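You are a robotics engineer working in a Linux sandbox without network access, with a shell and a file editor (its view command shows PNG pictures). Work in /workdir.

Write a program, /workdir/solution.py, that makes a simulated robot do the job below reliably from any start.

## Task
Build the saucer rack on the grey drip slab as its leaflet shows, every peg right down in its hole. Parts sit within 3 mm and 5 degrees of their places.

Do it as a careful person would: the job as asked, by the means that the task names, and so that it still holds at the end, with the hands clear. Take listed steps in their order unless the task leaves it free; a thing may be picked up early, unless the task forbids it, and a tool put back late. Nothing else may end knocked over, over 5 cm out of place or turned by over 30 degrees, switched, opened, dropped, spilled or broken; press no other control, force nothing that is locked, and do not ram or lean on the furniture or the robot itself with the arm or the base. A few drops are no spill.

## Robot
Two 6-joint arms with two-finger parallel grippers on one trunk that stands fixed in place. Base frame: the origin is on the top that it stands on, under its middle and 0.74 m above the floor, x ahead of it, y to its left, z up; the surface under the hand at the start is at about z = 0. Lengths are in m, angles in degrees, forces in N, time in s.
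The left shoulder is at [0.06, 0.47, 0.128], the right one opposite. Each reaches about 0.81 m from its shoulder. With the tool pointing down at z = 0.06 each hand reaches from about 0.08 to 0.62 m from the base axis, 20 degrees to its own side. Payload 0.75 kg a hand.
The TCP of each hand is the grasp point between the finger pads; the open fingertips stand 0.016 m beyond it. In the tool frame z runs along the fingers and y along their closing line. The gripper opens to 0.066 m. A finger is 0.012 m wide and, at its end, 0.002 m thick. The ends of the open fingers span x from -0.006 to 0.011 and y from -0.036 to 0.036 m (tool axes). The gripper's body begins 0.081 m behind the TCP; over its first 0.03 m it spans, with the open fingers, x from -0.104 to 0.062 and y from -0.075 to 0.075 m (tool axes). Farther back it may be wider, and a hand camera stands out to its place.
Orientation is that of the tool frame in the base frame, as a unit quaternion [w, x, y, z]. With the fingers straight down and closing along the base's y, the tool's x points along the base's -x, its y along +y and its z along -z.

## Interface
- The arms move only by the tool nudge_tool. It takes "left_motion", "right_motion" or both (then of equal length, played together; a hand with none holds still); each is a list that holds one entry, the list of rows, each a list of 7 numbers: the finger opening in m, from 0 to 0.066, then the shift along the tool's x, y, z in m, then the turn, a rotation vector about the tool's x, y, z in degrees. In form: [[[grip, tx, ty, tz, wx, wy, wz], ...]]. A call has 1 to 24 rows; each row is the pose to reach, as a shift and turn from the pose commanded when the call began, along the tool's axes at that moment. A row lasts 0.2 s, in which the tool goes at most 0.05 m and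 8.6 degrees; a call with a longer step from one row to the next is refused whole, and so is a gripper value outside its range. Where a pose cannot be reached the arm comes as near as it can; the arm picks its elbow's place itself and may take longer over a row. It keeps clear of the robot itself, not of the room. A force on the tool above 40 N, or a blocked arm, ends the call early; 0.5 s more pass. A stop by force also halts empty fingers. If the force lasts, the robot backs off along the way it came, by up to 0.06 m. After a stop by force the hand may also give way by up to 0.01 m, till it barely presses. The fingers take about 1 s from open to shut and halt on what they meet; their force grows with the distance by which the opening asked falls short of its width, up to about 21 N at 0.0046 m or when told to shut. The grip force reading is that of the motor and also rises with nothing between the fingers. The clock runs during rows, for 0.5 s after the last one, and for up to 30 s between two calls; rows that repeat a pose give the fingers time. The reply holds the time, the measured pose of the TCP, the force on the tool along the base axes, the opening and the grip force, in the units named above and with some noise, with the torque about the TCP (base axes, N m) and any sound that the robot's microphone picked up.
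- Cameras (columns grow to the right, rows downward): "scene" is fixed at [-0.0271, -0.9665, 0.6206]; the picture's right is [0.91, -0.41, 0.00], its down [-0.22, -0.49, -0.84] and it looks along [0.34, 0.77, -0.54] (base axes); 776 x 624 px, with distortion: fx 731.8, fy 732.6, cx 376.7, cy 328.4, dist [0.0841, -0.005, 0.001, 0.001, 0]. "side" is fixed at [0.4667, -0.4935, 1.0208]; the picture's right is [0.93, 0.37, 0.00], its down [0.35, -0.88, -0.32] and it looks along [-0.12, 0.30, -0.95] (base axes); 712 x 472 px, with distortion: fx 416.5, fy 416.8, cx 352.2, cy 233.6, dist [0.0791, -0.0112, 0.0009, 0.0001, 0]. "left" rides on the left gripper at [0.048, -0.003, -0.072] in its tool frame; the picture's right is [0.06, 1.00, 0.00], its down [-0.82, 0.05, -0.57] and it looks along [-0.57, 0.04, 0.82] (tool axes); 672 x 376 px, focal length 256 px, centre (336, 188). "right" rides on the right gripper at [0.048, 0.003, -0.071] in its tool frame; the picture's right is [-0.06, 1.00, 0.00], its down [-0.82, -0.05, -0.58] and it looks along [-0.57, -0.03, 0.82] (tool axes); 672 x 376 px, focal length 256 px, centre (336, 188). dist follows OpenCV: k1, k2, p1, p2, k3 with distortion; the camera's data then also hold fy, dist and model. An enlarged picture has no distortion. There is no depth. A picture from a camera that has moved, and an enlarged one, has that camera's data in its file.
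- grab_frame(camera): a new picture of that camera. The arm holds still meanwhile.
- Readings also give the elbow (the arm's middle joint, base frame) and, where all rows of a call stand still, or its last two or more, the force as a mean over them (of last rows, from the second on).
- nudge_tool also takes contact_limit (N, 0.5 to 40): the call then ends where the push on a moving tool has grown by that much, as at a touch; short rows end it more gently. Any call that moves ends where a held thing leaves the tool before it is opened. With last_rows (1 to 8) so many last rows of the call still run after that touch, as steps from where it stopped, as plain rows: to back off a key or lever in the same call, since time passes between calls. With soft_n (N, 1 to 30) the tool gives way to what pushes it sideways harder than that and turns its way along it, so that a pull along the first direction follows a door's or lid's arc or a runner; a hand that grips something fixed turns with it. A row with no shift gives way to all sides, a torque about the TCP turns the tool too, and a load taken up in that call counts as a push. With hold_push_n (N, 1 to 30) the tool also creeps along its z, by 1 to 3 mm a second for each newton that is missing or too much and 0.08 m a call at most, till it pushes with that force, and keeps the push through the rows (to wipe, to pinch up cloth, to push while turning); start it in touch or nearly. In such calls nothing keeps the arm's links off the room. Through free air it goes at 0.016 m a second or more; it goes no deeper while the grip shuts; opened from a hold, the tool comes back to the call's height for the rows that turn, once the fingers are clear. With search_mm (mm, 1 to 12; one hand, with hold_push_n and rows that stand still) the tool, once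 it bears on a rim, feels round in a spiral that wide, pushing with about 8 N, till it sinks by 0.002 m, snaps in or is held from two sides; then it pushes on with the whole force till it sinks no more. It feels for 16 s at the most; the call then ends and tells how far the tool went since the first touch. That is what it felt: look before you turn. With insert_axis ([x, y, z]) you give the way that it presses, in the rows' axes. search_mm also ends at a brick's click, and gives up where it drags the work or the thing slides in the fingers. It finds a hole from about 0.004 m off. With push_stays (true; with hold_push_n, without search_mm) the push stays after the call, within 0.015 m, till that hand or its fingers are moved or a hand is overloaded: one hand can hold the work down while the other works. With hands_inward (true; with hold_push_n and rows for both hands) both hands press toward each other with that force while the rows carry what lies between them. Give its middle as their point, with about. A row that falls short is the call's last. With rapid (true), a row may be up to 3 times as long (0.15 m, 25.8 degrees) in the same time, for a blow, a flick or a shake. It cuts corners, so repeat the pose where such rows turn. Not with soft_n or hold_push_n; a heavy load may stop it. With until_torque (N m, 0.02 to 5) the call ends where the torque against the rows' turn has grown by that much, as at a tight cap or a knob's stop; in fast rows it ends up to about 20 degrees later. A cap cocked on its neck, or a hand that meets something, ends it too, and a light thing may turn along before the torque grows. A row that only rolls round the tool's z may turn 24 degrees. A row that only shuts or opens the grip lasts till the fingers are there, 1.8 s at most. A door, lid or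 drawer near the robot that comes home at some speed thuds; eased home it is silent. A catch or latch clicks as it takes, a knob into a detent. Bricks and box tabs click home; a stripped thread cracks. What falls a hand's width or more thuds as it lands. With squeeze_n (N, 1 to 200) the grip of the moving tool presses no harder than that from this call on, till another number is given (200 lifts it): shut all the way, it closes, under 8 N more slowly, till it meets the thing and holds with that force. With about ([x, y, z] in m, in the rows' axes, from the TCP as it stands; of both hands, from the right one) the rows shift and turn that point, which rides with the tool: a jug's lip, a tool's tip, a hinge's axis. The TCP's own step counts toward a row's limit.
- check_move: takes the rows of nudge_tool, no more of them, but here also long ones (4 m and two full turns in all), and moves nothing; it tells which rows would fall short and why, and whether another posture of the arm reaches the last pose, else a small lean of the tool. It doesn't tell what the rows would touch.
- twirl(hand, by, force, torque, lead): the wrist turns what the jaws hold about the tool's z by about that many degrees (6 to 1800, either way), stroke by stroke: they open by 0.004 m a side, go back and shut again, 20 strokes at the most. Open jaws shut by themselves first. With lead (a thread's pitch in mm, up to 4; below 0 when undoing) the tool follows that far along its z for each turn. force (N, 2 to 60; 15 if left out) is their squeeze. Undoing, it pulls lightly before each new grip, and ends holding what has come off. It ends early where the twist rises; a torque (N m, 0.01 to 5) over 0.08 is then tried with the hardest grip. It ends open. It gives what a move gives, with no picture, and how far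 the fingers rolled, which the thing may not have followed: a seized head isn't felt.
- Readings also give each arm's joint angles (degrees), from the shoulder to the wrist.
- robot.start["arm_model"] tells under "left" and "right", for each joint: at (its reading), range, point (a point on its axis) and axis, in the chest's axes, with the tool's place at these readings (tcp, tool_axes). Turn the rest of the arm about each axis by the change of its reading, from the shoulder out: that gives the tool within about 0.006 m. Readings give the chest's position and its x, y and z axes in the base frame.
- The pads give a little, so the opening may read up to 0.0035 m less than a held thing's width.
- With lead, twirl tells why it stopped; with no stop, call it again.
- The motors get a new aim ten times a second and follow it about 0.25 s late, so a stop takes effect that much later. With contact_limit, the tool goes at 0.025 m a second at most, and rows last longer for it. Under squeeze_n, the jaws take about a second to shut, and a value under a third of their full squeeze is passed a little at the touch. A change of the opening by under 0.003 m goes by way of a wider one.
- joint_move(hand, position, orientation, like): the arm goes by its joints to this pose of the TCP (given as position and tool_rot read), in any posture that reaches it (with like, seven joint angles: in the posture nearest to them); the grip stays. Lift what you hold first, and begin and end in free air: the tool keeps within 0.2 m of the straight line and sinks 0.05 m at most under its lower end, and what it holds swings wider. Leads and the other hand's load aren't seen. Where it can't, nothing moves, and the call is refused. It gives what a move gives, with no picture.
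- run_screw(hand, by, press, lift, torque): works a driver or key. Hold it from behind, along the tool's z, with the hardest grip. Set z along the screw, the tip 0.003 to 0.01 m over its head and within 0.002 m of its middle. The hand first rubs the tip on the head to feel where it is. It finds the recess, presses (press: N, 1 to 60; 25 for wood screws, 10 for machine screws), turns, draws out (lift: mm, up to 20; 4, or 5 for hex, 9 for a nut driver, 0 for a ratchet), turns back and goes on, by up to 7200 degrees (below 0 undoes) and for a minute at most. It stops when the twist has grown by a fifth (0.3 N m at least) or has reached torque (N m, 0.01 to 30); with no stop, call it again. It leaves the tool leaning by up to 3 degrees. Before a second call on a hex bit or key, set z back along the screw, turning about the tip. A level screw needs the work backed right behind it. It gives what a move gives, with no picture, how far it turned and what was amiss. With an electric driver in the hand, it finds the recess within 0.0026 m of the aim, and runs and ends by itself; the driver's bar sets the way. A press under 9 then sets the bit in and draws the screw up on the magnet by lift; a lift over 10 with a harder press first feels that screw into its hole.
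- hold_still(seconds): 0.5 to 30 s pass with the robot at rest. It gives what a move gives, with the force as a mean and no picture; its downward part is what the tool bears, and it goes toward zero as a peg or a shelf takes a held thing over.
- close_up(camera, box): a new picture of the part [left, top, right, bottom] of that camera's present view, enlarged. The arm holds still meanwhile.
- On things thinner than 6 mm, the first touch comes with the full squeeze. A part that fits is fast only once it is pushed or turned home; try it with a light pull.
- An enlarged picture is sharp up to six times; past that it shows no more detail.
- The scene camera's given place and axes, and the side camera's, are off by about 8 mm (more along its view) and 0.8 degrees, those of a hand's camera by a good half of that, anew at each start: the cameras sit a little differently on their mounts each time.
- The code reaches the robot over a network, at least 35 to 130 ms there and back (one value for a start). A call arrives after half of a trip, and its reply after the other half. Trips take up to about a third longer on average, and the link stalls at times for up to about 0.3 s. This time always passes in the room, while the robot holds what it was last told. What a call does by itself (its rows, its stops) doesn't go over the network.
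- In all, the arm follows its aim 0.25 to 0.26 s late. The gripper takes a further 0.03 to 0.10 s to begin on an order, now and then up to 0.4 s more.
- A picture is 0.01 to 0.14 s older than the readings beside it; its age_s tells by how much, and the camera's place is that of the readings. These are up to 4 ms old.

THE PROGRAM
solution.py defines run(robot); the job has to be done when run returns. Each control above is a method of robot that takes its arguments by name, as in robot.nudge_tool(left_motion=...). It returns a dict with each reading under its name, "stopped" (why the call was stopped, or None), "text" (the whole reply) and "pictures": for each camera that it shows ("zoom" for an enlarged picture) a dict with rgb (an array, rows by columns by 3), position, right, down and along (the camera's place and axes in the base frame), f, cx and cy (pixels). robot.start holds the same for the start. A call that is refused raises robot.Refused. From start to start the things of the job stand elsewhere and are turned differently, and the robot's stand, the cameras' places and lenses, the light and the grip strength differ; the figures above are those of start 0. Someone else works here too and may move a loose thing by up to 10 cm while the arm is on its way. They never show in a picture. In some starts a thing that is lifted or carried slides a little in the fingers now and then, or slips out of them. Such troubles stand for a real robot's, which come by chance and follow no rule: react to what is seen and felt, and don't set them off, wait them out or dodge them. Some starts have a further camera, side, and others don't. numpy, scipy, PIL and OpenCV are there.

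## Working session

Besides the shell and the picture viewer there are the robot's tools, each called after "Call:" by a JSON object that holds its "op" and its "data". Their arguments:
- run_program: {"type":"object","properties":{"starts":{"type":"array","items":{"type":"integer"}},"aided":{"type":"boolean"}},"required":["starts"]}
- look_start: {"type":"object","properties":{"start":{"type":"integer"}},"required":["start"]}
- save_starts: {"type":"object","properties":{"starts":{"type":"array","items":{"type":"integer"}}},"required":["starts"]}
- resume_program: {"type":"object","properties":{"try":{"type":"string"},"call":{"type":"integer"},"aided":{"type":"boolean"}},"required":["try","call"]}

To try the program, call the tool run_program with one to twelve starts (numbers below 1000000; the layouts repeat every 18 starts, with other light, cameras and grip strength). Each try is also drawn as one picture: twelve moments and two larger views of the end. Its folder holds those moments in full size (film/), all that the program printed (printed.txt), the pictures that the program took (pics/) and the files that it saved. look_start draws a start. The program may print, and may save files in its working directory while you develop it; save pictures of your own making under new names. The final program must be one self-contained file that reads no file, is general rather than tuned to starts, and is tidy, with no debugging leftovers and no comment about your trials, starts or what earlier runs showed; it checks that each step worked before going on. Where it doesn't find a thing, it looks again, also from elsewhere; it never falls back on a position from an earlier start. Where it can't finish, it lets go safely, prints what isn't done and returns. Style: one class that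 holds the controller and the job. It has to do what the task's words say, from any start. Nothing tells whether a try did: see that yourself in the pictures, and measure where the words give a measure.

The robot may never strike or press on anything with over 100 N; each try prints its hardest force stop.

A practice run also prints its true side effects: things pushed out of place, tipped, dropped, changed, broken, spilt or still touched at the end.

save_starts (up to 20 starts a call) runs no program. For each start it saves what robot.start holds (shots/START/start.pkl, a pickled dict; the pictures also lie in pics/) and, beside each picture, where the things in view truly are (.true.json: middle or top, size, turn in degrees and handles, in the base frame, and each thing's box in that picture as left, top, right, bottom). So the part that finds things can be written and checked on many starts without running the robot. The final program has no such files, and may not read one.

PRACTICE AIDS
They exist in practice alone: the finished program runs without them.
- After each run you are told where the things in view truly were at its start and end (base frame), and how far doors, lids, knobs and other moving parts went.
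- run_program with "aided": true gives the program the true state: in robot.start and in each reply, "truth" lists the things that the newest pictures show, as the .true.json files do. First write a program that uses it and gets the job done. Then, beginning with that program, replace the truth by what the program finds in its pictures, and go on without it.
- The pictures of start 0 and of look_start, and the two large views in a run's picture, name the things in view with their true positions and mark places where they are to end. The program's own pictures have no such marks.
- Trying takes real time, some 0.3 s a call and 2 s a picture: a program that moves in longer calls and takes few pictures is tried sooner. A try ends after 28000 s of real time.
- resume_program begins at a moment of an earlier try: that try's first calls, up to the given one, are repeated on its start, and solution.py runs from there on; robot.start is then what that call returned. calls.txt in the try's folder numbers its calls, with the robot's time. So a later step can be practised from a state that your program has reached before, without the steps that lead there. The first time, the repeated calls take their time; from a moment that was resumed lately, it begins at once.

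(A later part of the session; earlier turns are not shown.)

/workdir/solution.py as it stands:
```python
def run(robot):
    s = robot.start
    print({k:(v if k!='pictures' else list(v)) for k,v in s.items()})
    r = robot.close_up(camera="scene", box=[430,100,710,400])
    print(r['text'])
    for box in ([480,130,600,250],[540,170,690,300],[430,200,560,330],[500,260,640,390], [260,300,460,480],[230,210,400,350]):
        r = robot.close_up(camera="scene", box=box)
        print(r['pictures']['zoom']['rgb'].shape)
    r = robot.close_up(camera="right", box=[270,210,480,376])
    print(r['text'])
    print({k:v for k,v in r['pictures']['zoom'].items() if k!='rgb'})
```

View /workdir/runs/002_start0/pics/001_zoom.png

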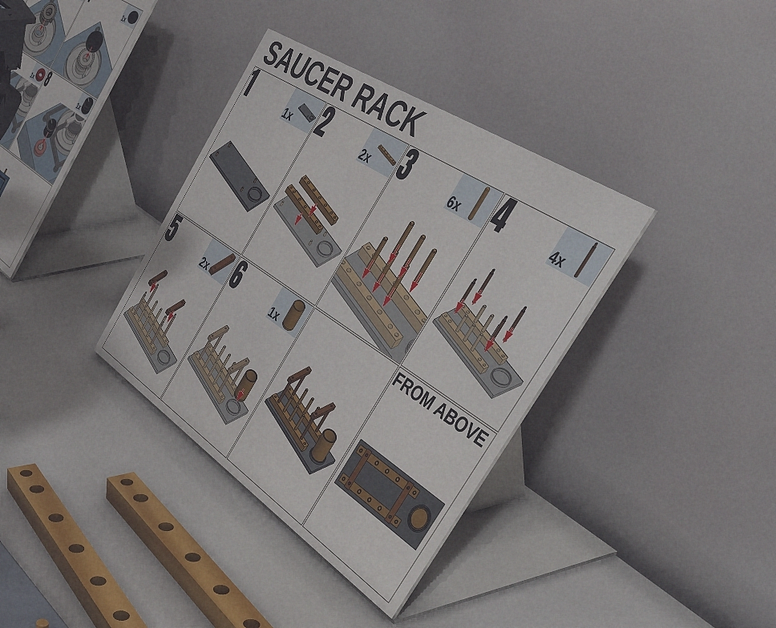

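View /workdir/runs/002_start0/pics/003_zoom.png

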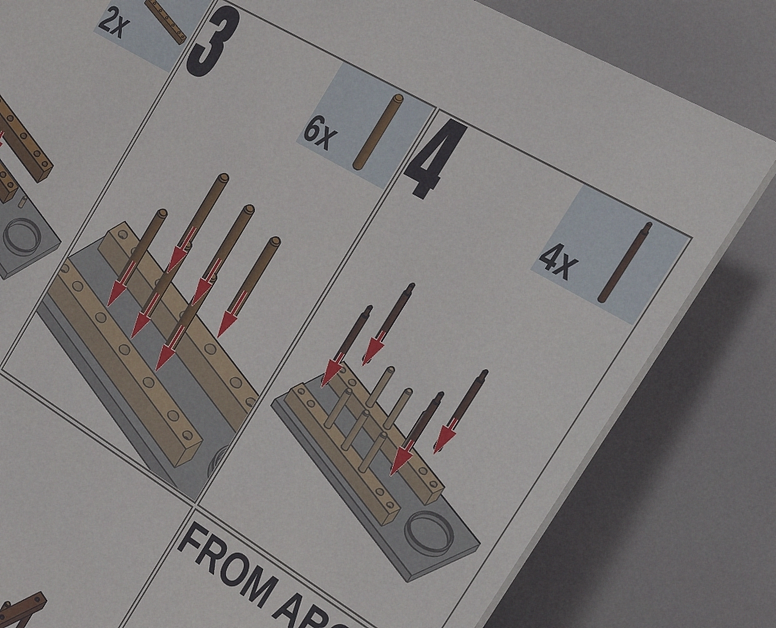

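View /workdir/runs/002_start0/pics/004_zoom.png

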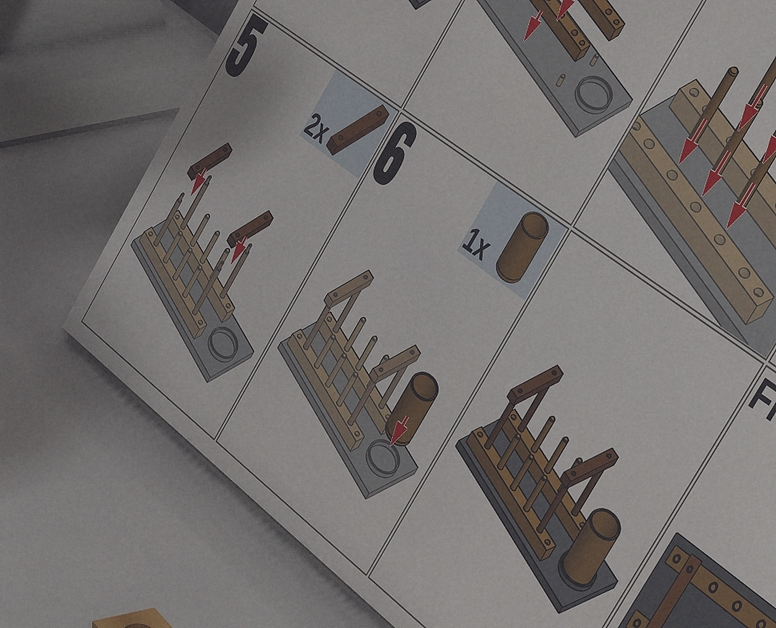

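View /workdir/runs/002_start0/pics/005_zoom.png

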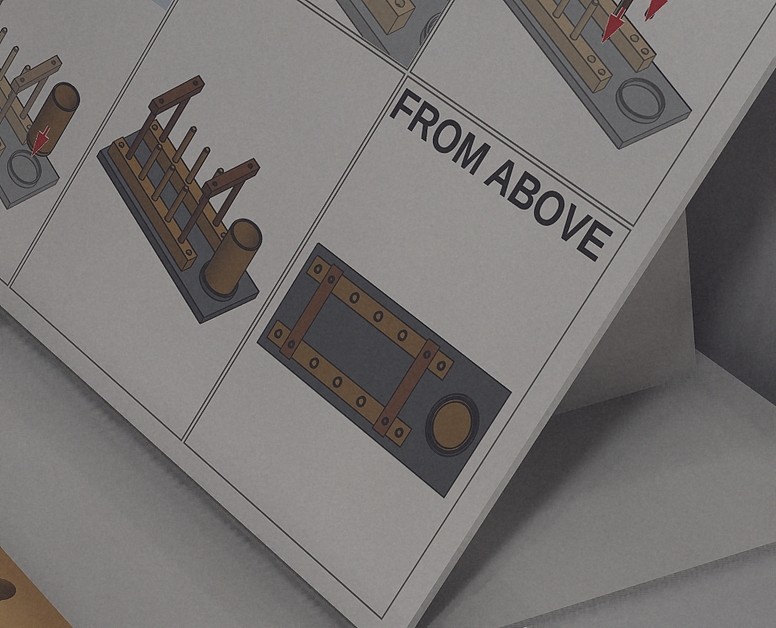

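View /workdir/runs/002_start0/pics/006_zoom.png

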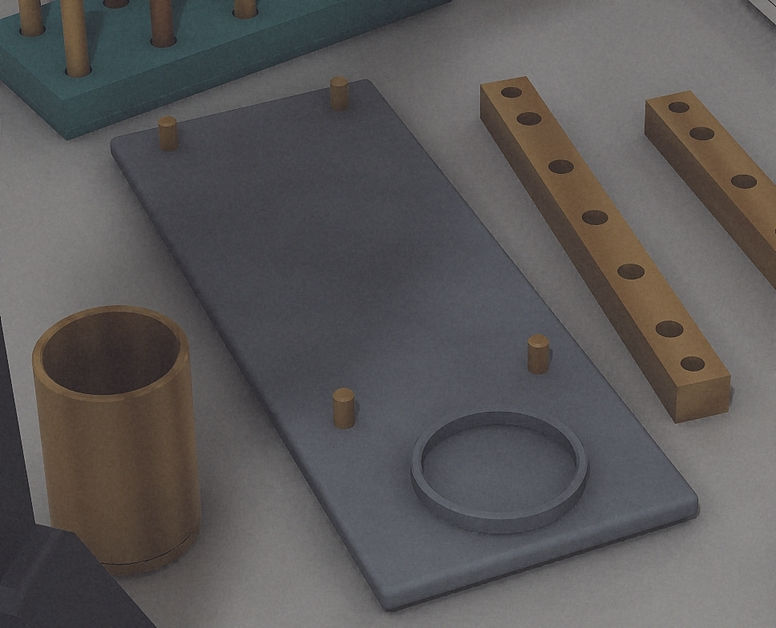

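View /workdir/runs/002_start0/pics/007_zoom.png

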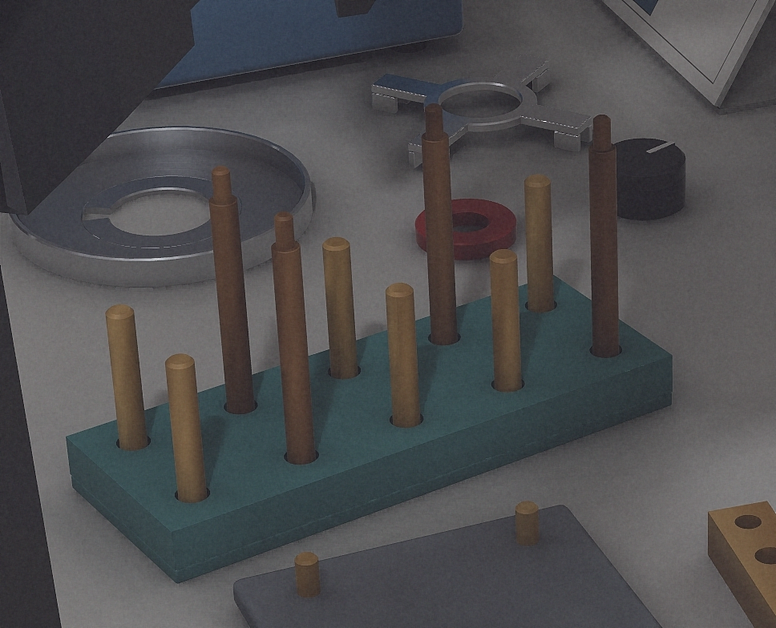

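```bash
cd /workdir; cat > ov.py <<'EOF'
import pickle, json, glob, numpy as np, cv2
ims=[]
for s in range(18):
    d=pickle.load(open(f'shots/{s}/start.pkl','rb'))
    print('==',s, list(d['pictures']), d['left_position'], d['right_position'], d['chest position'], d['arm_model']['left']['point'][1], d['arm_model']['right']['point'][1])
    for k,p in d['pictures'].items():
        if k in('scene','side'): print('   ',k,p['rgb'].shape,p['position'],p['along'],p['f'])
    th={}
    for f in glob.glob(f'shots/{s}/pics/*.true.json'):
        for t in json.load(open(f))['things']:
            th[(t['name'],tuple(t['centre']))]=t
    for k,t in sorted(th.items()):
        if 'peg' in t['name'] and t['name'] in('short peg','tall peg'): continue
        print('     ',t['name'],t['centre'],t['size'],t['yaw'])
    print('     ',[(t['name'],t['size'],t['foot_top_z']) for k,t in sorted(th.items()) if t['name'] in('short peg','tall peg')][::9], len(th))
    im=cv2.resize(d['pictures']['scene']['rgb'][:,:,::-1],(640,500),interpolation=cv2.INTER_AREA).copy()
    cv2.putText(im,str(s),(10,30),0,1,(0,255,255),2)
    ims.append(im)
for j in range(3):
    g=ims[6*j:6*j+6]
    cv2.imwrite(f'pics/ov{j}.png',np.vstack([np.hstack(g[:3]),np.hstack(g[3:])]))
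EOF
python3 ov.py
```

```text
== 0 ['scene', 'right', 'left', 'side'] [0.2868, 0.0173, 0.2079] [0.2735, -0.2254, 0.3251] [0.0, 0.0001, 0.128] [0.06, 0.47, 0.0] [0.06, -0.47, 0.0]
    scene (624, 776, 3) [-0.0271 -0.9665  0.6206] [ 0.3428  0.7697 -0.5386] 731.8
    side (472, 712, 3) [ 0.4667 -0.4935  1.0208] [-0.1183  0.2994 -0.9468] 416.5
      handle bar [0.372, -0.426, 0.006] [0.108, 0.018, 0.012] 66.0
      handle bar [0.498, -0.522, 0.006] [0.108, 0.018, 0.012] -20.0
      peg holder [0.301, 0.04, 0.011] [0.08, 0.212, 0.022] -78.0
      peg rail [0.382, -0.193, 0.009] [0.228, 0.022, 0.018] 85.0
      peg rail [0.45, -0.235, 0.009] [0.228, 0.022, 0.018] 88.0
      teaspoon holder [0.153, -0.276, 0.04] [0.054, 0.054, 0.08] -16.0
      [('short peg', [0.01, 0.01, 0.07], [0.006, 0.076]), ('tall peg', [0.01, 0.01, 0.112], [0.006, 0.118])] 16
== 1 ['scene', 'right', 'left', 'side'] [0.3495, 0.043, 0.2077] [0.3548, -0.3457, 0.2984] [-0.0001, -0.0, 0.128] [0.06, 0.47, 0.0] [0.06, -0.47, 0.0]
    scene (624, 776, 3) [ 0.0424 -0.9579  0.6267] [ 0.2795  0.7932 -0.5411] 777.2
    side (472, 712, 3) [ 0.0415 -0.3379  1.0391] [ 0.2663  0.2108 -0.9405] 619.0
      handle bar [0.251, -0.437, 0.006] [0.108, 0.018, 0.012] 154.0
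      handle bar [0.481, -0.51, 0.006] [0.108, 0.018, 0.012] 166.0
      peg holder [0.324, 0.065, 0.011] [0.08, 0.212, 0.022] -97.0
      peg rail [0.427, -0.14, 0.009] [0.228, 0.022, 0.018] 95.0
      peg rail [0.479, -0.072, 0.009] [0.228, 0.022, 0.018] -90.0
      teaspoon holder [0.106, -0.273, 0.04] [0.054, 0.054, 0.08] -4.0
      [('short peg', [0.01, 0.01, 0.07], [0.006, 0.076]), ('tall peg', [0.01, 0.01, 0.112], [0.006, 0.118])] 16
== 2 ['scene', 'right', 'left', 'side'] [0.2875, 0.0004, 0.2074] [0.3277, -0.3808, 0.2967] [-0.0001, -0.0, 0.128] [0.06, 0.47, 0.0] [0.06, -0.47, 0.0]
    scene (624, 776, 3) [ 0.0883 -0.8727  0.725 ] [ 0.2116  0.6768 -0.7051] 705.6
    side (472, 712, 3) [ 0.3487 -0.3948  0.9929] [-0.0661  0.1937 -0.9788] 440.6
      handle bar [0.296, -0.555, 0.006] [0.108, 0.018, 0.012] -156.0
      handle bar [0.397, -0.45, 0.006] [0.108, 0.018, 0.012] -104.0
      peg holder [0.292, 0.018, 0.011] [0.08, 0.212, 0.022] -87.0
      peg rail [0.399, -0.237, 0.009] [0.228, 0.022, 0.018] 84.0
      peg rail [0.467, -0.268, 0.009] [0.228, 0.022, 0.018] 87.0
      teaspoon holder [0.238, -0.466, 0.04] [0.054, 0.054, 0.08] -143.0
      [('short peg', [0.01, 0.01, 0.07], [0.006, 0.076]), ('tall peg', [0.01, 0.01, 0.112], [0.006, 0.118])] 16
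== 3 ['scene', 'right', 'left', 'side'] [0.3507, 0.0324, 0.2069] [0.2776, -0.22, 0.3124] [-0.0, 0.0001, 0.128] [0.06, 0.47, 0.0] [0.06, -0.47, 0.0]
    scene (624, 776, 3) [-0.0255  0.2784  0.7922] [ 0.3206 -0.5322 -0.7836] 829.2
    side (472, 712, 3) [-0.1191 -0.3314  1.2933] [ 0.3453  0.1603 -0.9247] 628.0
      handle bar [0.395, -0.448, 0.006] [0.108, 0.018, 0.012] -145.0
      handle bar [0.439, -0.377, 0.006] [0.108, 0.018, 0.012] -176.0
      peg holder [0.27, 0.056, 0.011] [0.08, 0.212, 0.022] -73.0
      peg rail [0.377, -0.16, 0.009] [0.228, 0.022, 0.018] -93.0
      peg rail [0.467, -0.089, 0.009] [0.228, 0.022, 0.018] 84.0
      teaspoon holder [0.229, -0.488, 0.04] [0.054, 0.054, 0.08] 54.0
      [('short peg', [0.01, 0.01, 0.07], [0.006, 0.076]), ('tall peg', [0.01, 0.01, 0.112], [0.006, 0.118])] 16
== 4 ['scene', 'right', 'left', 'side'] [0.2865, 0.0186, 0.2081] [0.309, -0.2826, 0.2986] [0.0, 0.0003, 0.128] [0.06, 0.47, 0.0] [0.06, -0.47, 0.0]
    scene (624, 776, 3) [-0.3017  0.3016  0.587 ] [ 0.6154 -0.5927 -0.5197] 734.4
    side (472, 712, 3) [ 0.1055 -0.4423  0.9609] [ 0.1589  0.3625 -0.9183] 487.4
      handle bar [0.31, -0.433, 0.006] [0.108, 0.018, 0.012] -108.0
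      handle bar [0.414, -0.345, 0.006] [0.108, 0.018, 0.012] -132.0
      peg holder [0.33, 0.072, 0.011] [0.08, 0.212, 0.022] -91.0
      peg rail [0.18, -0.322, 0.009] [0.228, 0.022, 0.018] 96.0
      peg rail [0.425, -0.157, 0.009] [0.228, 0.022, 0.018] 58.0
      teaspoon holder [0.154, -0.114, 0.04] [0.054, 0.054, 0.08] 130.0
      [('short peg', [0.01, 0.01, 0.07], [0.006, 0.076]), ('tall peg', [0.01, 0.01, 0.112], [0.006, 0.118])] 16
== 5 ['scene', 'right', 'left', 'side'] [0.3958, 0.469, 0.2577] [0.3286, -0.4694, 0.2654] [0.0, -0.0001, 0.1278] [0.06, 0.47, 0.0] [0.06, -0.47, 0.0]
    scene (624, 776, 3) [-0.4405  0.6185  0.7221] [ 0.5265 -0.7009 -0.4812] 856.7
    side (472, 712, 3) [-0.0258  0.0459  1.2248] [ 0.2538 -0.0295 -0.9668] 537.3
      gas ring [0.346, 0.41, 0.042] [0.2, 0.264, 0.083] -90.0
      handle bar [0.38, -0.39, 0.006] [0.108, 0.018, 0.012] -87.0
      handle bar [0.471, -0.551, 0.006] [0.108, 0.018, 0.012] -5.0
      peg rail [0.119, -0.269, 0.009] [0.228, 0.022, 0.018] 57.0
      peg rail [0.442, -0.119, 0.009] [0.228, 0.022, 0.018] -111.0
      teaspoon holder [0.278, -0.53, 0.04] [0.054, 0.054, 0.08] 77.0
      [('short peg', [0.01, 0.01, 0.07], [0.006, 0.076]), ('tall peg', [0.01, 0.01, 0.112], [0.006, 0.118])] 16
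== 6 ['scene', 'right', 'left', 'side'] [0.2874, -0.0007, 0.2078] [0.2843, -0.308, 0.3244] [0.0001, 0.0, 0.1281] [0.06, 0.47, 0.0] [0.06, -0.47, 0.0]
    scene (624, 776, 3) [0.4092 0.3854 0.7467] [-0.2479 -0.6123 -0.7507] 649.4
    side (472, 712, 3) [ 0.0225 -0.116   0.999 ] [ 0.312  -0.0531 -0.9486] 624.7
      handle bar [0.221, -0.455, 0.006] [0.108, 0.018, 0.012] 73.0
      handle bar [0.34, -0.502, 0.006] [0.108, 0.018, 0.012] -12.0
      peg holder [0.244, 0.058, 0.011] [0.08, 0.212, 0.022] -87.0
      peg rail [0.378, -0.177, 0.009] [0.228, 0.022, 0.018] 91.0
      peg rail [0.424, -0.201, 0.009] [0.228, 0.022, 0.018] 90.0
      teaspoon holder [0.34, -0.432, 0.04] [0.054, 0.054, 0.08] 174.0
      [('short peg', [0.01, 0.01, 0.07], [0.006, 0.076]), ('tall peg', [0.01, 0.01, 0.112], [0.006, 0.118])] 16
== 7 ['scene', 'right', 'left', 'side'] [0.3961, 0.4685, 0.2749] [0.3385, -0.3235, 0.2828] [0.0, -0.0, 0.128] [0.06, 0.47, 0.0] [0.06, -0.47, 0.0]
    scene (624, 776, 3) [-0.0077  0.6565  0.925 ] [ 0.2876 -0.6137 -0.7353] 769.6
    side (472, 712, 3) [-0.0903  0.0759  1.1507] [ 0.3065 -0.0244 -0.9516] 520.7
      gas ring [0.346, 0.46, 0.042] [0.2, 0.264, 0.083] -90.0
      handle bar [0.405, -0.439, 0.006] [0.108, 0.018, 0.012] 163.0
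      handle bar [0.586, -0.374, 0.006] [0.108, 0.018, 0.012] -97.0
      peg rail [0.114, -0.207, 0.009] [0.228, 0.022, 0.018] -97.0
      peg rail [0.442, -0.064, 0.009] [0.228, 0.022, 0.018] 116.0
      teaspoon holder [0.211, -0.447, 0.04] [0.054, 0.054, 0.08] -38.0
      [('short peg', [0.01, 0.01, 0.07], [0.006, 0.076]), ('tall peg', [0.01, 0.01, 0.112], [0.006, 0.118])] 16
== 8 ['scene', 'right', 'left', 'side'] [0.2872, -0.0118, 0.2068] [0.3527, -0.2843, 0.2831] [-0.0, -0.0001, 0.1281] [0.06, 0.47, 0.0] [0.06, -0.47, 0.0]
    scene (624, 776, 3) [0.4983 0.5026 1.1129] [-0.2172 -0.524  -0.8235] 856.7
    side (472, 712, 3) [ 0.1059 -0.3393  1.0061] [ 0.1933  0.2425 -0.9507] 591.7
      handle bar [0.234, -0.457, 0.006] [0.108, 0.018, 0.012] -176.0
      handle bar [0.326, -0.397, 0.006] [0.108, 0.018, 0.012] 170.0
      peg holder [0.312, 0.051, 0.011] [0.08, 0.212, 0.022] -106.0
      peg rail [0.397, -0.188, 0.009] [0.228, 0.022, 0.018] 91.0
      peg rail [0.463, -0.305, 0.009] [0.228, 0.022, 0.018] -95.0
      teaspoon holder [0.458, -0.482, 0.04] [0.054, 0.054, 0.08] 154.0
      [('short peg', [0.01, 0.01, 0.07], [0.006, 0.076]), ('tall peg', [0.01, 0.01, 0.112], [0.006, 0.118])] 16
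== 9 ['scene', 'right', 'left', 'side'] [0.3505, 0.0324, 0.2077] [0.3721, -0.3569, 0.295] [0.0, -0.0, 0.128] [0.06, 0.47, 0.0] [0.06, -0.47, 0.0]
    scene (624, 776, 3) [-0.7683 -1.4206  1.5555] [ 0.4835  0.5776 -0.6578] 856.7
    side (472, 712, 3) [ 0.0774 -0.4357  0.974 ] [ 0.209   0.2997 -0.9309] 522.2
      handle bar [0.2, -0.462, 0.006] [0.108, 0.018, 0.012] -132.0
      handle bar [0.417, -0.487, 0.006] [0.108, 0.018, 0.012] 165.0
      peg holder [0.324, 0.028, 0.011] [0.08, 0.212, 0.022] -95.0
      peg rail [0.379, -0.197, 0.009] [0.228, 0.022, 0.018] 94.0
      peg rail [0.465, -0.197, 0.009] [0.228, 0.022, 0.018] 95.0
      teaspoon holder [0.438, -0.409, 0.04] [0.054, 0.054, 0.08] -68.0
      [('short peg', [0.01, 0.01, 0.07], [0.006, 0.076]), ('tall peg', [0.01, 0.01, 0.112], [0.006, 0.118])] 16
== 10 ['scene', 'right', 'left', 'side'] [0.3508, 0.034, 0.2105] [0.3737, -0.3092, 0.2457] [0.0, 0.0002, 0.1281] [0.06, 0.47, 0.0] [0.06, -0.47, 0.0]
    scene (624, 776, 3) [-0.5536 -0.8569  1.4618] [ 0.505   0.4067 -0.7613] 856.7
    side (472, 712, 3) [-0.0019 -0.1108  1.0331] [ 0.2293 -0.0122 -0.9733] 505.0
      handle bar [0.414, -0.484, 0.006] [0.108, 0.018, 0.012] -158.0
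      handle bar [0.432, -0.391, 0.006] [0.108, 0.018, 0.012] -175.0
      peg holder [0.336, 0.061, 0.011] [0.08, 0.212, 0.022] -69.0
      peg rail [0.157, -0.124, 0.009] [0.228, 0.022, 0.018] -96.0
      peg rail [0.44, -0.226, 0.009] [0.228, 0.022, 0.018] 96.0
      teaspoon holder [0.241, -0.457, 0.04] [0.054, 0.054, 0.08] 87.0
      [('short peg', [0.01, 0.01, 0.07], [0.006, 0.076]), ('tall peg', [0.01, 0.01, 0.112], [0.006, 0.118])] 16
== 11 ['scene', 'right', 'left', 'side'] [0.3511, 0.031, 0.2078] [0.3476, -0.2308, 0.2108] [-0.0001, 0.0001, 0.1282] [0.06, 0.47, 0.0] [0.06, -0.47, 0.0]
    scene (624, 776, 3) [-0.1876 -0.7689  1.1334] [ 0.3394  0.4979 -0.798 ] 856.7
    side (472, 712, 3) [-0.0642 -0.1304  0.9735] [ 0.3484 -0.009  -0.9373] 553.9
      handle bar [0.423, -0.44, 0.006] [0.108, 0.018, 0.012] -37.0
      handle bar [0.492, -0.254, 0.006] [0.108, 0.018, 0.012] 89.0
      peg holder [0.307, 0.082, 0.011] [0.08, 0.212, 0.022] -105.0
      peg rail [0.4, -0.142, 0.009] [0.228, 0.022, 0.018] 85.0
      peg rail [0.455, -0.2, 0.009] [0.228, 0.022, 0.018] 90.0
      teaspoon holder [0.297, -0.447, 0.04] [0.054, 0.054, 0.08] 43.0
      [('short peg', [0.01, 0.01, 0.07], [0.006, 0.076]), ('tall peg', [0.01, 0.01, 0.112], [0.006, 0.118])] 16
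== 12 ['scene', 'right', 'left', 'side'] [0.3501, 0.0376, 0.207] [0.3035, -0.2878, 0.3329] [0.0001, -0.0, 0.1279] [0.06, 0.47, 0.0] [0.06, -0.47, 0.0]
    scene (624, 776, 3) [-0.0994  0.2977  0.8401] [ 0.4245 -0.4822 -0.7664] 856.7
    side (472, 712, 3) [ 0.012  -0.7386  0.8401] [ 0.2927  0.5642 -0.772 ] 628.0
      handle bar [0.231, -0.424, 0.006] [0.108, 0.018, 0.012] 130.0
      handle bar [0.581, -0.435, 0.006] [0.108, 0.018, 0.012] 37.0
      peg holder [0.303, 0.059, 0.011] [0.08, 0.212, 0.022] -73.0
      peg rail [0.401, -0.242, 0.009] [0.228, 0.022, 0.018] 87.0
      peg rail [0.463, -0.2, 0.009] [0.228, 0.022, 0.018] 90.0
      teaspoon holder [0.36, -0.443, 0.04] [0.054, 0.054, 0.08] -159.0
      [('short peg', [0.01, 0.01, 0.07], [0.006, 0.076]), ('tall peg', [0.01, 0.01, 0.112], [0.006, 0.118])] 16
== 13 ['scene', 'right', 'left', 'side'] [0.3902, 0.6199, 0.2007] [0.2842, -0.2104, 0.2882] [-0.0001, -0.0001, 0.1281] [0.06, 0.47, 0.0] [0.06, -0.47, 0.0]
    scene (624, 776, 3) [-0.7058 -0.8512  0.8672] [ 0.6979  0.5045 -0.5084] 856.7
    side (472, 712, 3) [-0.3389 -0.1105  1.5179] [ 0.3598  0.0817 -0.9294] 628.0
      burner crown [0.456, 0.625, 0.011] [0.057, 0.057, 0.022] -20.0
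      handle bar [0.361, -0.465, 0.006] [0.108, 0.018, 0.012] 155.0
      handle bar [0.46, -0.461, 0.006] [0.108, 0.018, 0.012] -113.0
      peg rail [0.112, -0.16, 0.009] [0.228, 0.022, 0.018] -51.0
      peg rail [0.407, -0.253, 0.009] [0.228, 0.022, 0.018] 80.0
      teaspoon holder [0.117, -0.322, 0.04] [0.054, 0.054, 0.08] 143.0
      [('short peg', [0.01, 0.01, 0.07], [0.006, 0.076]), ('tall peg', [0.01, 0.01, 0.112], [0.006, 0.118])] 16
== 14 ['scene', 'right', 'left', 'side'] [0.2867, 0.0099, 0.2077] [0.3486, -0.2836, 0.2696] [-0.0001, 0.0, 0.1281] [0.06, 0.47, 0.0] [0.06, -0.47, 0.0]
    scene (624, 776, 3) [-0.3233 -0.7425  1.1739] [ 0.4783  0.3976 -0.7831] 856.7
    side (472, 712, 3) [-0.1056 -0.1649  1.3982] [ 0.301  -0.0216 -0.9534] 628.0
      handle bar [0.386, -0.407, 0.006] [0.108, 0.018, 0.012] -169.0
      handle bar [0.522, -0.476, 0.006] [0.108, 0.018, 0.012] 145.0
      peg holder [0.269, 0.058, 0.011] [0.08, 0.212, 0.022] -117.0
      peg rail [0.387, -0.239, 0.009] [0.228, 0.022, 0.018] -97.0
      peg rail [0.456, -0.181, 0.009] [0.228, 0.022, 0.018] -86.0
      teaspoon holder [0.269, -0.488, 0.04] [0.054, 0.054, 0.08] 39.0
      [('short peg', [0.01, 0.01, 0.07], [0.006, 0.076]), ('tall peg', [0.01, 0.01, 0.112], [0.006, 0.118])] 16
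== 15 ['scene', 'right', 'left', 'side'] [0.3496, 0.0463, 0.229] [0.3667, -0.1985, 0.2097] [-0.0, -0.0001, 0.128] [0.06, 0.47, 0.0] [0.06, -0.47, 0.0]
    scene (624, 776, 3) [-0.2057 -0.7594  1.2053] [ 0.4184  0.4529 -0.7873] 856.7
    side (472, 712, 3) [0.0593 0.0043 1.0574] [ 0.2358 -0.0389 -0.971 ] 411.0
      drip slab [0.281, -0.2, 0.013] [0.316, 0.124, 0.026] -90.0
      handle bar [0.406, -0.385, 0.006] [0.108, 0.018, 0.012] -142.0
      handle bar [0.49, -0.475, 0.006] [0.108, 0.018, 0.012] -167.0
      peg rail [0.418, -0.146, 0.009] [0.228, 0.022, 0.018] -84.0
      peg rail [0.498, 0.125, 0.009] [0.228, 0.022, 0.018] -179.0
      teaspoon holder [0.243, -0.419, 0.04] [0.054, 0.054, 0.08] -168.0
      [('short peg', [0.01, 0.01, 0.07], [0.006, 0.076]), ('tall peg', [0.01, 0.01, 0.112], [0.006, 0.118])] 16
== 16 ['scene', 'right', 'left', 'side'] [0.2878, -0.0053, 0.211] [0.285, -0.3649, 0.2925] [0.0001, -0.0, 0.1279] [0.06, 0.47, 0.0] [0.06, -0.47, 0.0]
    scene (624, 776, 3) [-0.7447 -1.475   1.5351] [ 0.4855  0.5917 -0.6436] 856.7
    side (472, 712, 3) [ 0.1178 -0.3877  0.9886] [ 0.1905  0.2513 -0.949 ] 515.0
      handle bar [0.139, -0.292, 0.006] [0.108, 0.018, 0.012] 74.0
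      handle bar [0.39, -0.555, 0.006] [0.108, 0.018, 0.012] 13.0
      peg holder [0.353, 0.006, 0.011] [0.08, 0.212, 0.022] -95.0
      peg rail [0.413, -0.382, 0.009] [0.228, 0.022, 0.018] -95.0
      peg rail [0.472, -0.232, 0.009] [0.228, 0.022, 0.018] 94.0
      teaspoon holder [0.273, -0.498, 0.04] [0.054, 0.054, 0.08] 156.0
      [('short peg', [0.01, 0.01, 0.07], [0.006, 0.076]), ('tall peg', [0.01, 0.01, 0.112], [0.006, 0.118])] 16
== 17 ['scene', 'right', 'left', 'side'] [0.2879, -0.011, 0.2074] [0.2793, -0.391, 0.2737] [0.0, -0.0001, 0.1281] [0.06, 0.47, 0.0] [0.06, -0.47, 0.0]
    scene (624, 776, 3) [-0.4991 -1.2438  1.3495] [ 0.4454  0.5622 -0.6968] 856.7
    side (472, 712, 3) [-0.1812 -0.1326  1.3624] [ 0.3039 -0.076  -0.9497] 628.0
      handle bar [0.262, -0.512, 0.006] [0.108, 0.018, 0.012] 13.0
      handle bar [0.432, -0.438, 0.006] [0.108, 0.018, 0.012] -24.0
      peg holder [0.212, -0.057, 0.011] [0.08, 0.212, 0.022] -77.0
      peg rail [0.393, -0.261, 0.009] [0.228, 0.022, 0.018] -96.0
      peg rail [0.467, -0.266, 0.009] [0.228, 0.022, 0.018] -104.0
      teaspoon holder [0.55, -0.583, 0.04] [0.054, 0.054, 0.08] 171.0
      [('short peg', [0.01, 0.01, 0.07], [0.006, 0.076]), ('tall peg', [0.01, 0.01, 0.112], [0.006, 0.118])] 16
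```

View /workdir/pics/ov0.png

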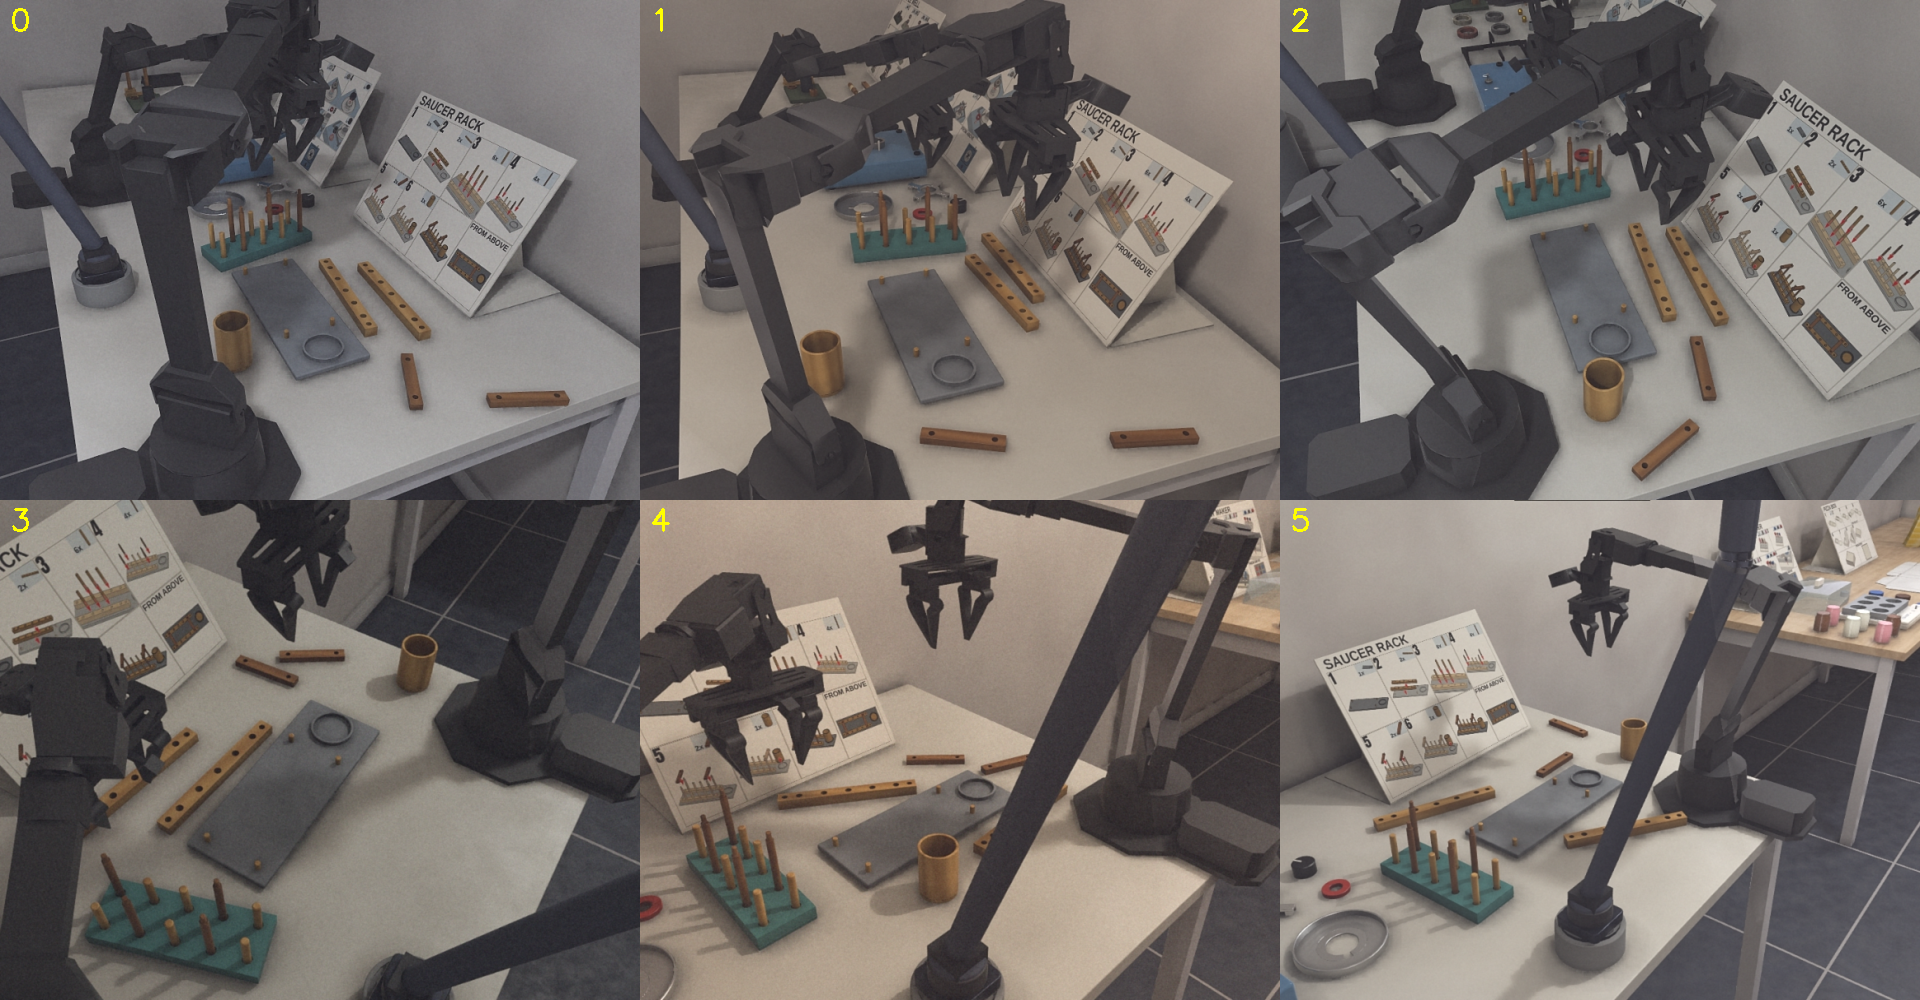

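View /workdir/pics/ov1.png

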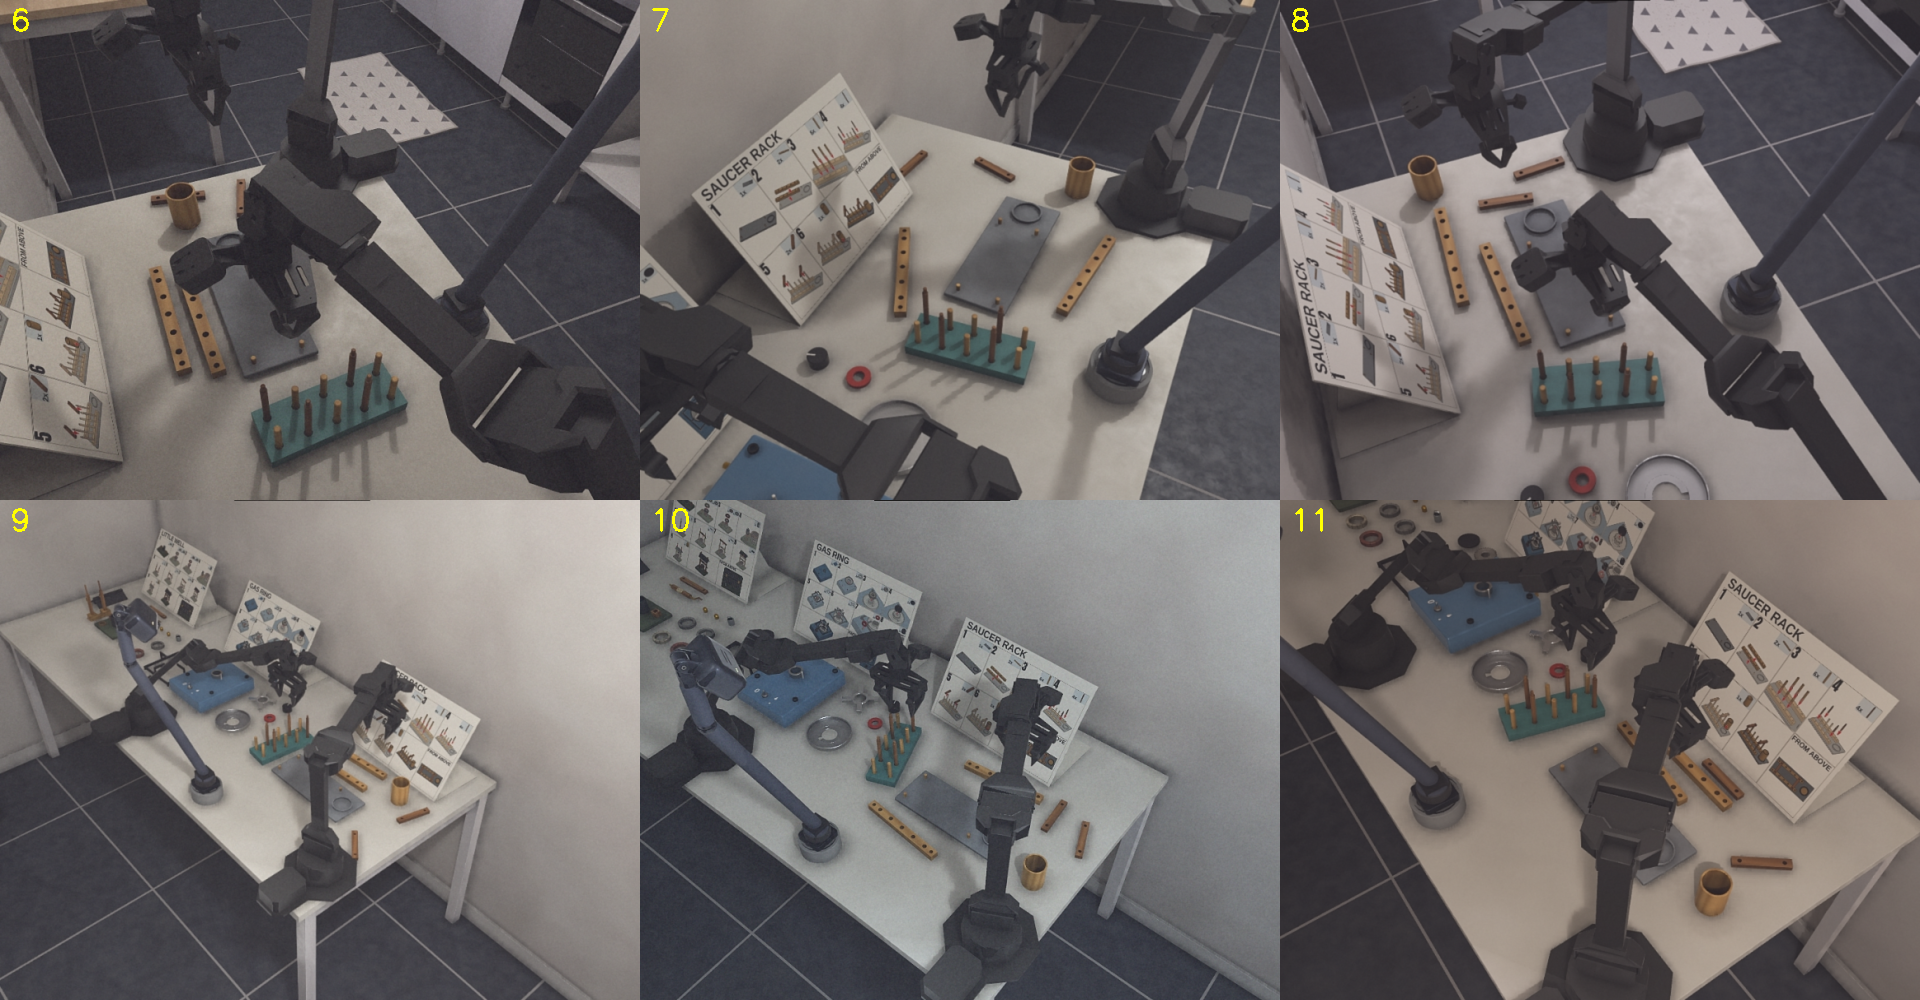

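View /workdir/pics/ov2.png

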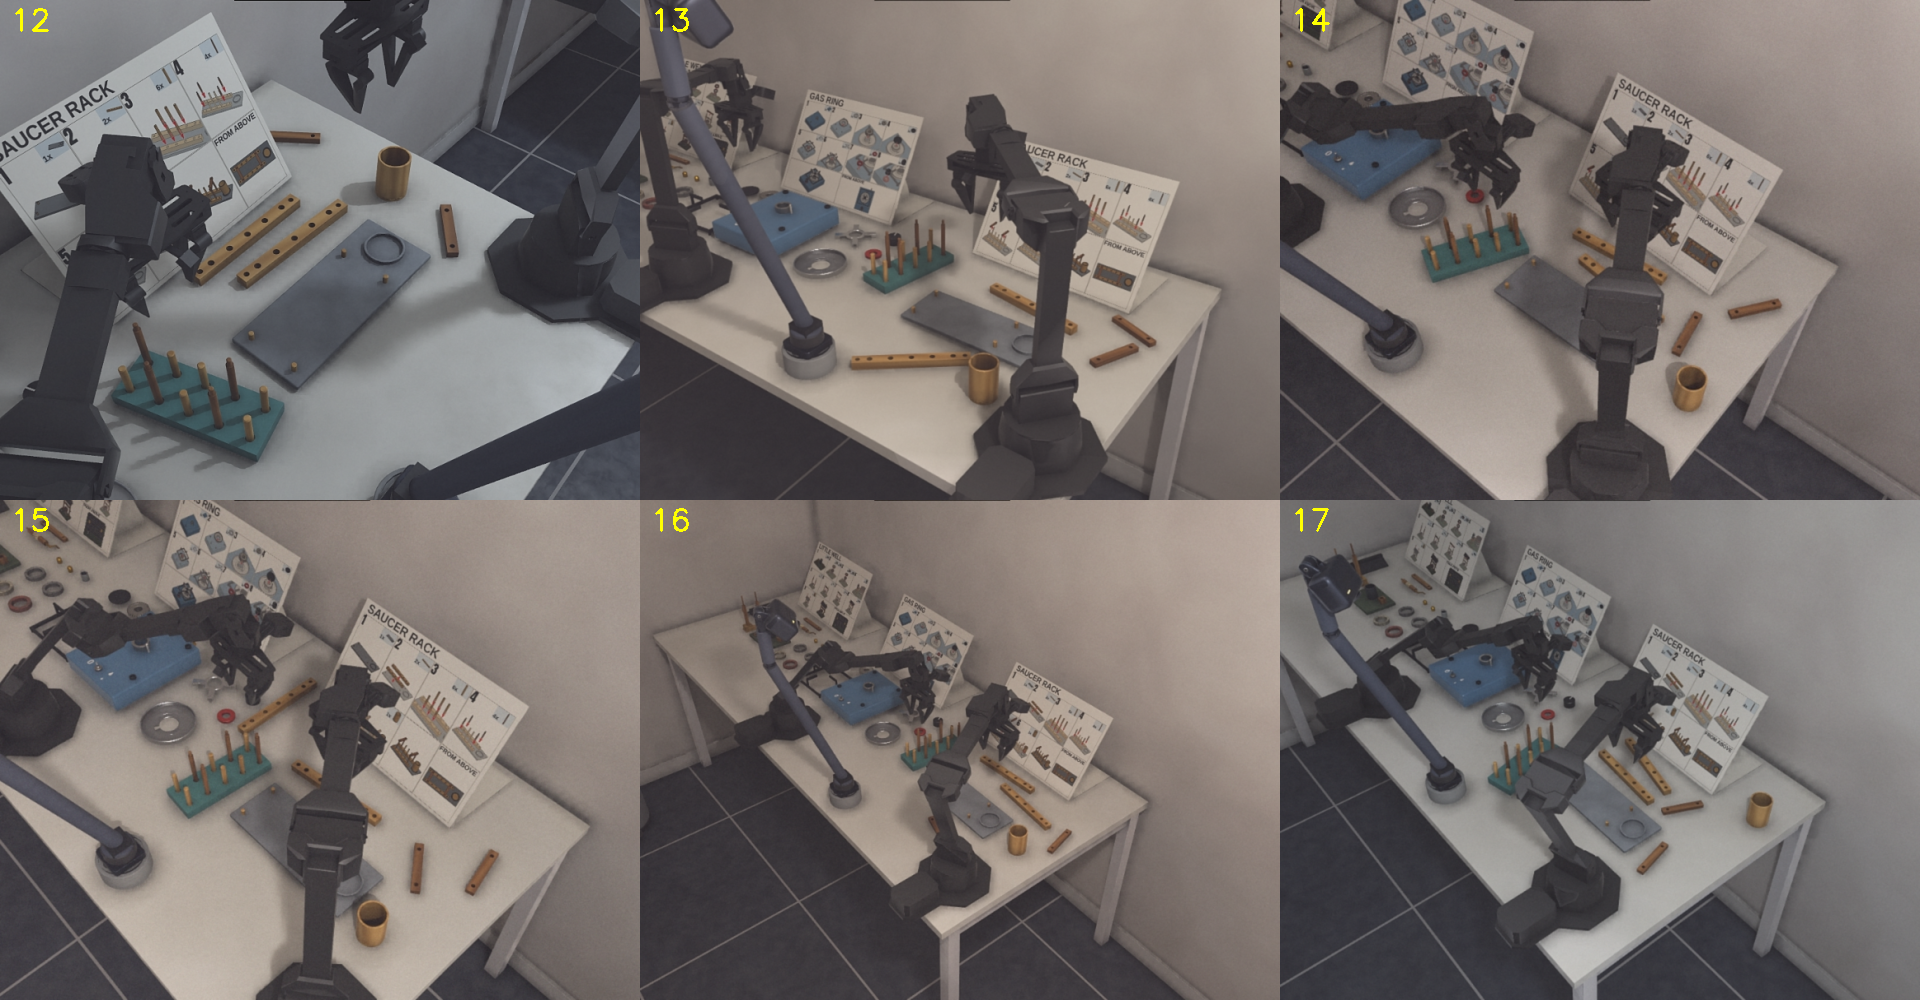

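```bash
cd /workdir; cat > ov2.py <<'EOF'
import pickle, json, glob, numpy as np, cv2
for cam,sz in (('side',(480,318)),('right',(480,269))):
    ims=[]
    for s in range(18):
        d=pickle.load(open(f'shots/{s}/start.pkl','rb'))
        im=cv2.resize(d['pictures'][cam]['rgb'][:,:,::-1],sz,interpolation=cv2.INTER_AREA).copy()
        cv2.putText(im,str(s),(10,30),0,1,(0,255,255),2)
        ims.append(im)
    ims+= [ims[0]*0]*2
    cv2.imwrite(f'pics/ov_{cam}.png',np.vstack([np.hstack(ims[4*j:4*j+4]) for j in range(5)]))
from scipy.spatial.transform import Rotation as Ro
np.set_printoptions(precision=4,suppress=True)
for s in range(18):
    d=pickle.load(open(f'shots/{s}/start.pkl','rb'))
    p=d['pictures']['right']
    q=d['right_tool_rot']; R=Ro.from_quat(q[1:]+q[:1]).as_matrix()
    print(s,R.T@(p['position']-d['right_position']),R.T@p['right'],R.T@p['down'],R.T@p['along'],p['f'],p['cx'],p['cy'],p['rgb'].shape, [k for k in p if k not in('rgb','position','right','down','along','f','cx','cy')])
EOF
python3 ov2.py
```

```text
0 [ 0.0476  0.0026 -0.0713] [-0.0614  0.9981 -0.0012] [-0.8166 -0.0509 -0.5749] [-0.574  -0.0343  0.8182] 256.5 336.0 188.0 (376, 672, 3) ['age_s']
1 [ 0.0478  0.0027 -0.0713] [-0.0601  0.9982 -0.0002] [-0.8166 -0.0493 -0.575 ] [-0.574  -0.0344  0.8182] 256.5 336.0 188.0 (376, 672, 3) ['age_s']
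2 [ 0.0476  0.0024 -0.0714] [-0.059   0.9982 -0.0015] [-0.8177 -0.0493 -0.5735] [-0.5726 -0.0326  0.8192] 256.5 336.0 188.0 (376, 672, 3) ['age_s']
3 [ 0.0474  0.0027 -0.0717] [-0.0604  0.9982  0.0011] [-0.8167 -0.0488 -0.575 ] [-0.5739 -0.0356  0.8181] 256.5 336.0 188.0 (376, 672, 3) ['age_s']
4 [ 0.0472  0.0025 -0.0712] [-0.0611  0.9982  0.0008] [-0.8164 -0.0494 -0.5753] [-0.5742 -0.0358  0.8179] 256.5 336.0 188.0 (376, 672, 3) ['age_s']
5 [ 0.0471  0.0029 -0.0713] [-0.0612  0.9982 -0.0011] [-0.8158 -0.0506 -0.5761] [-0.575  -0.0343  0.8174] 256.5 336.0 188.0 (376, 672, 3) ['age_s']
6 [ 0.0481  0.0026 -0.0716] [-0.0593  0.9983  0.0017] [-0.8164 -0.0475 -0.5756] [-0.5746 -0.0355  0.8177] 256.5 336.0 188.0 (376, 672, 3) ['age_s']
7 [ 0.0474  0.0032 -0.0713] [-0.0597  0.9983 -0.0004] [-0.8167 -0.0491 -0.5751] [-0.5741 -0.034   0.8181] 256.5 336.0 188.0 (376, 672, 3) ['age_s']
8 [ 0.0478  0.0026 -0.0713] [-0.0587  0.9983  0.0014] [-0.817  -0.0472 -0.5748] [-0.5737 -0.0348  0.8184] 256.5 336.0 188.0 (376, 672, 3) ['age_s']
9 [ 0.0472  0.0029 -0.0714] [-0.0604  0.9982 -0.0004] [-0.8164 -0.0497 -0.5753] [-0.5743 -0.0345  0.8179] 256.5 336.0 188.0 (376, 672, 3) ['age_s']
10 [ 0.0476  0.0032 -0.0712] [-0.0592  0.9982  0.0005] [-0.817  -0.0482 -0.5746] [-0.5735 -0.0344  0.8184] 256.5 336.0 188.0 (376, 672, 3) ['age_s']
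11 [ 0.0471  0.0032 -0.071 ] [-0.0603  0.9982 -0.0013] [-0.8169 -0.0501 -0.5744] [-0.5734 -0.0335  0.8185] 256.5 336.0 188.0 (376, 672, 3) ['age_s']
12 [ 0.0477  0.0028 -0.0713] [-0.0592  0.9982 -0.0001] [-0.8167 -0.0485 -0.575 ] [-0.5739 -0.0341  0.8182] 256.5 336.0 188.0 (376, 672, 3) ['age_s']
13 [ 0.0471  0.0028 -0.071 ] [-0.0593  0.9983  0.0019] [-0.8158 -0.0473 -0.5764] [-0.5753 -0.0358  0.8172] 256.5 336.0 188.0 (376, 672, 3) ['age_s']
14 [ 0.0474  0.0032 -0.0714] [-0.0618  0.9981  0.0001] [-0.8177 -0.0506 -0.5733] [-0.5721 -0.0355  0.8193] 256.5 336.0 188.0 (376, 672, 3) ['age_s']
15 [ 0.0477  0.0026 -0.0713] [-0.0596  0.9982 -0.0005] [-0.8158 -0.049  -0.5762] [-0.5752 -0.0339  0.8172] 256.5 336.0 188.0 (376, 672, 3) ['age_s']
16 [ 0.0474  0.0024 -0.0713] [-0.0626  0.998  -0.0005] [-0.817  -0.0514 -0.5742] [-0.5731 -0.0356  0.8187] 256.5 336.0 188.0 (376, 672, 3) ['age_s']
17 [ 0.0477  0.0033 -0.0713] [-0.0619  0.998   0.0008] [-0.8167 -0.0502 -0.5749] [-0.5737 -0.0362  0.8182] 256.5 336.0 188.0 (376, 672, 3) ['age_s']
```

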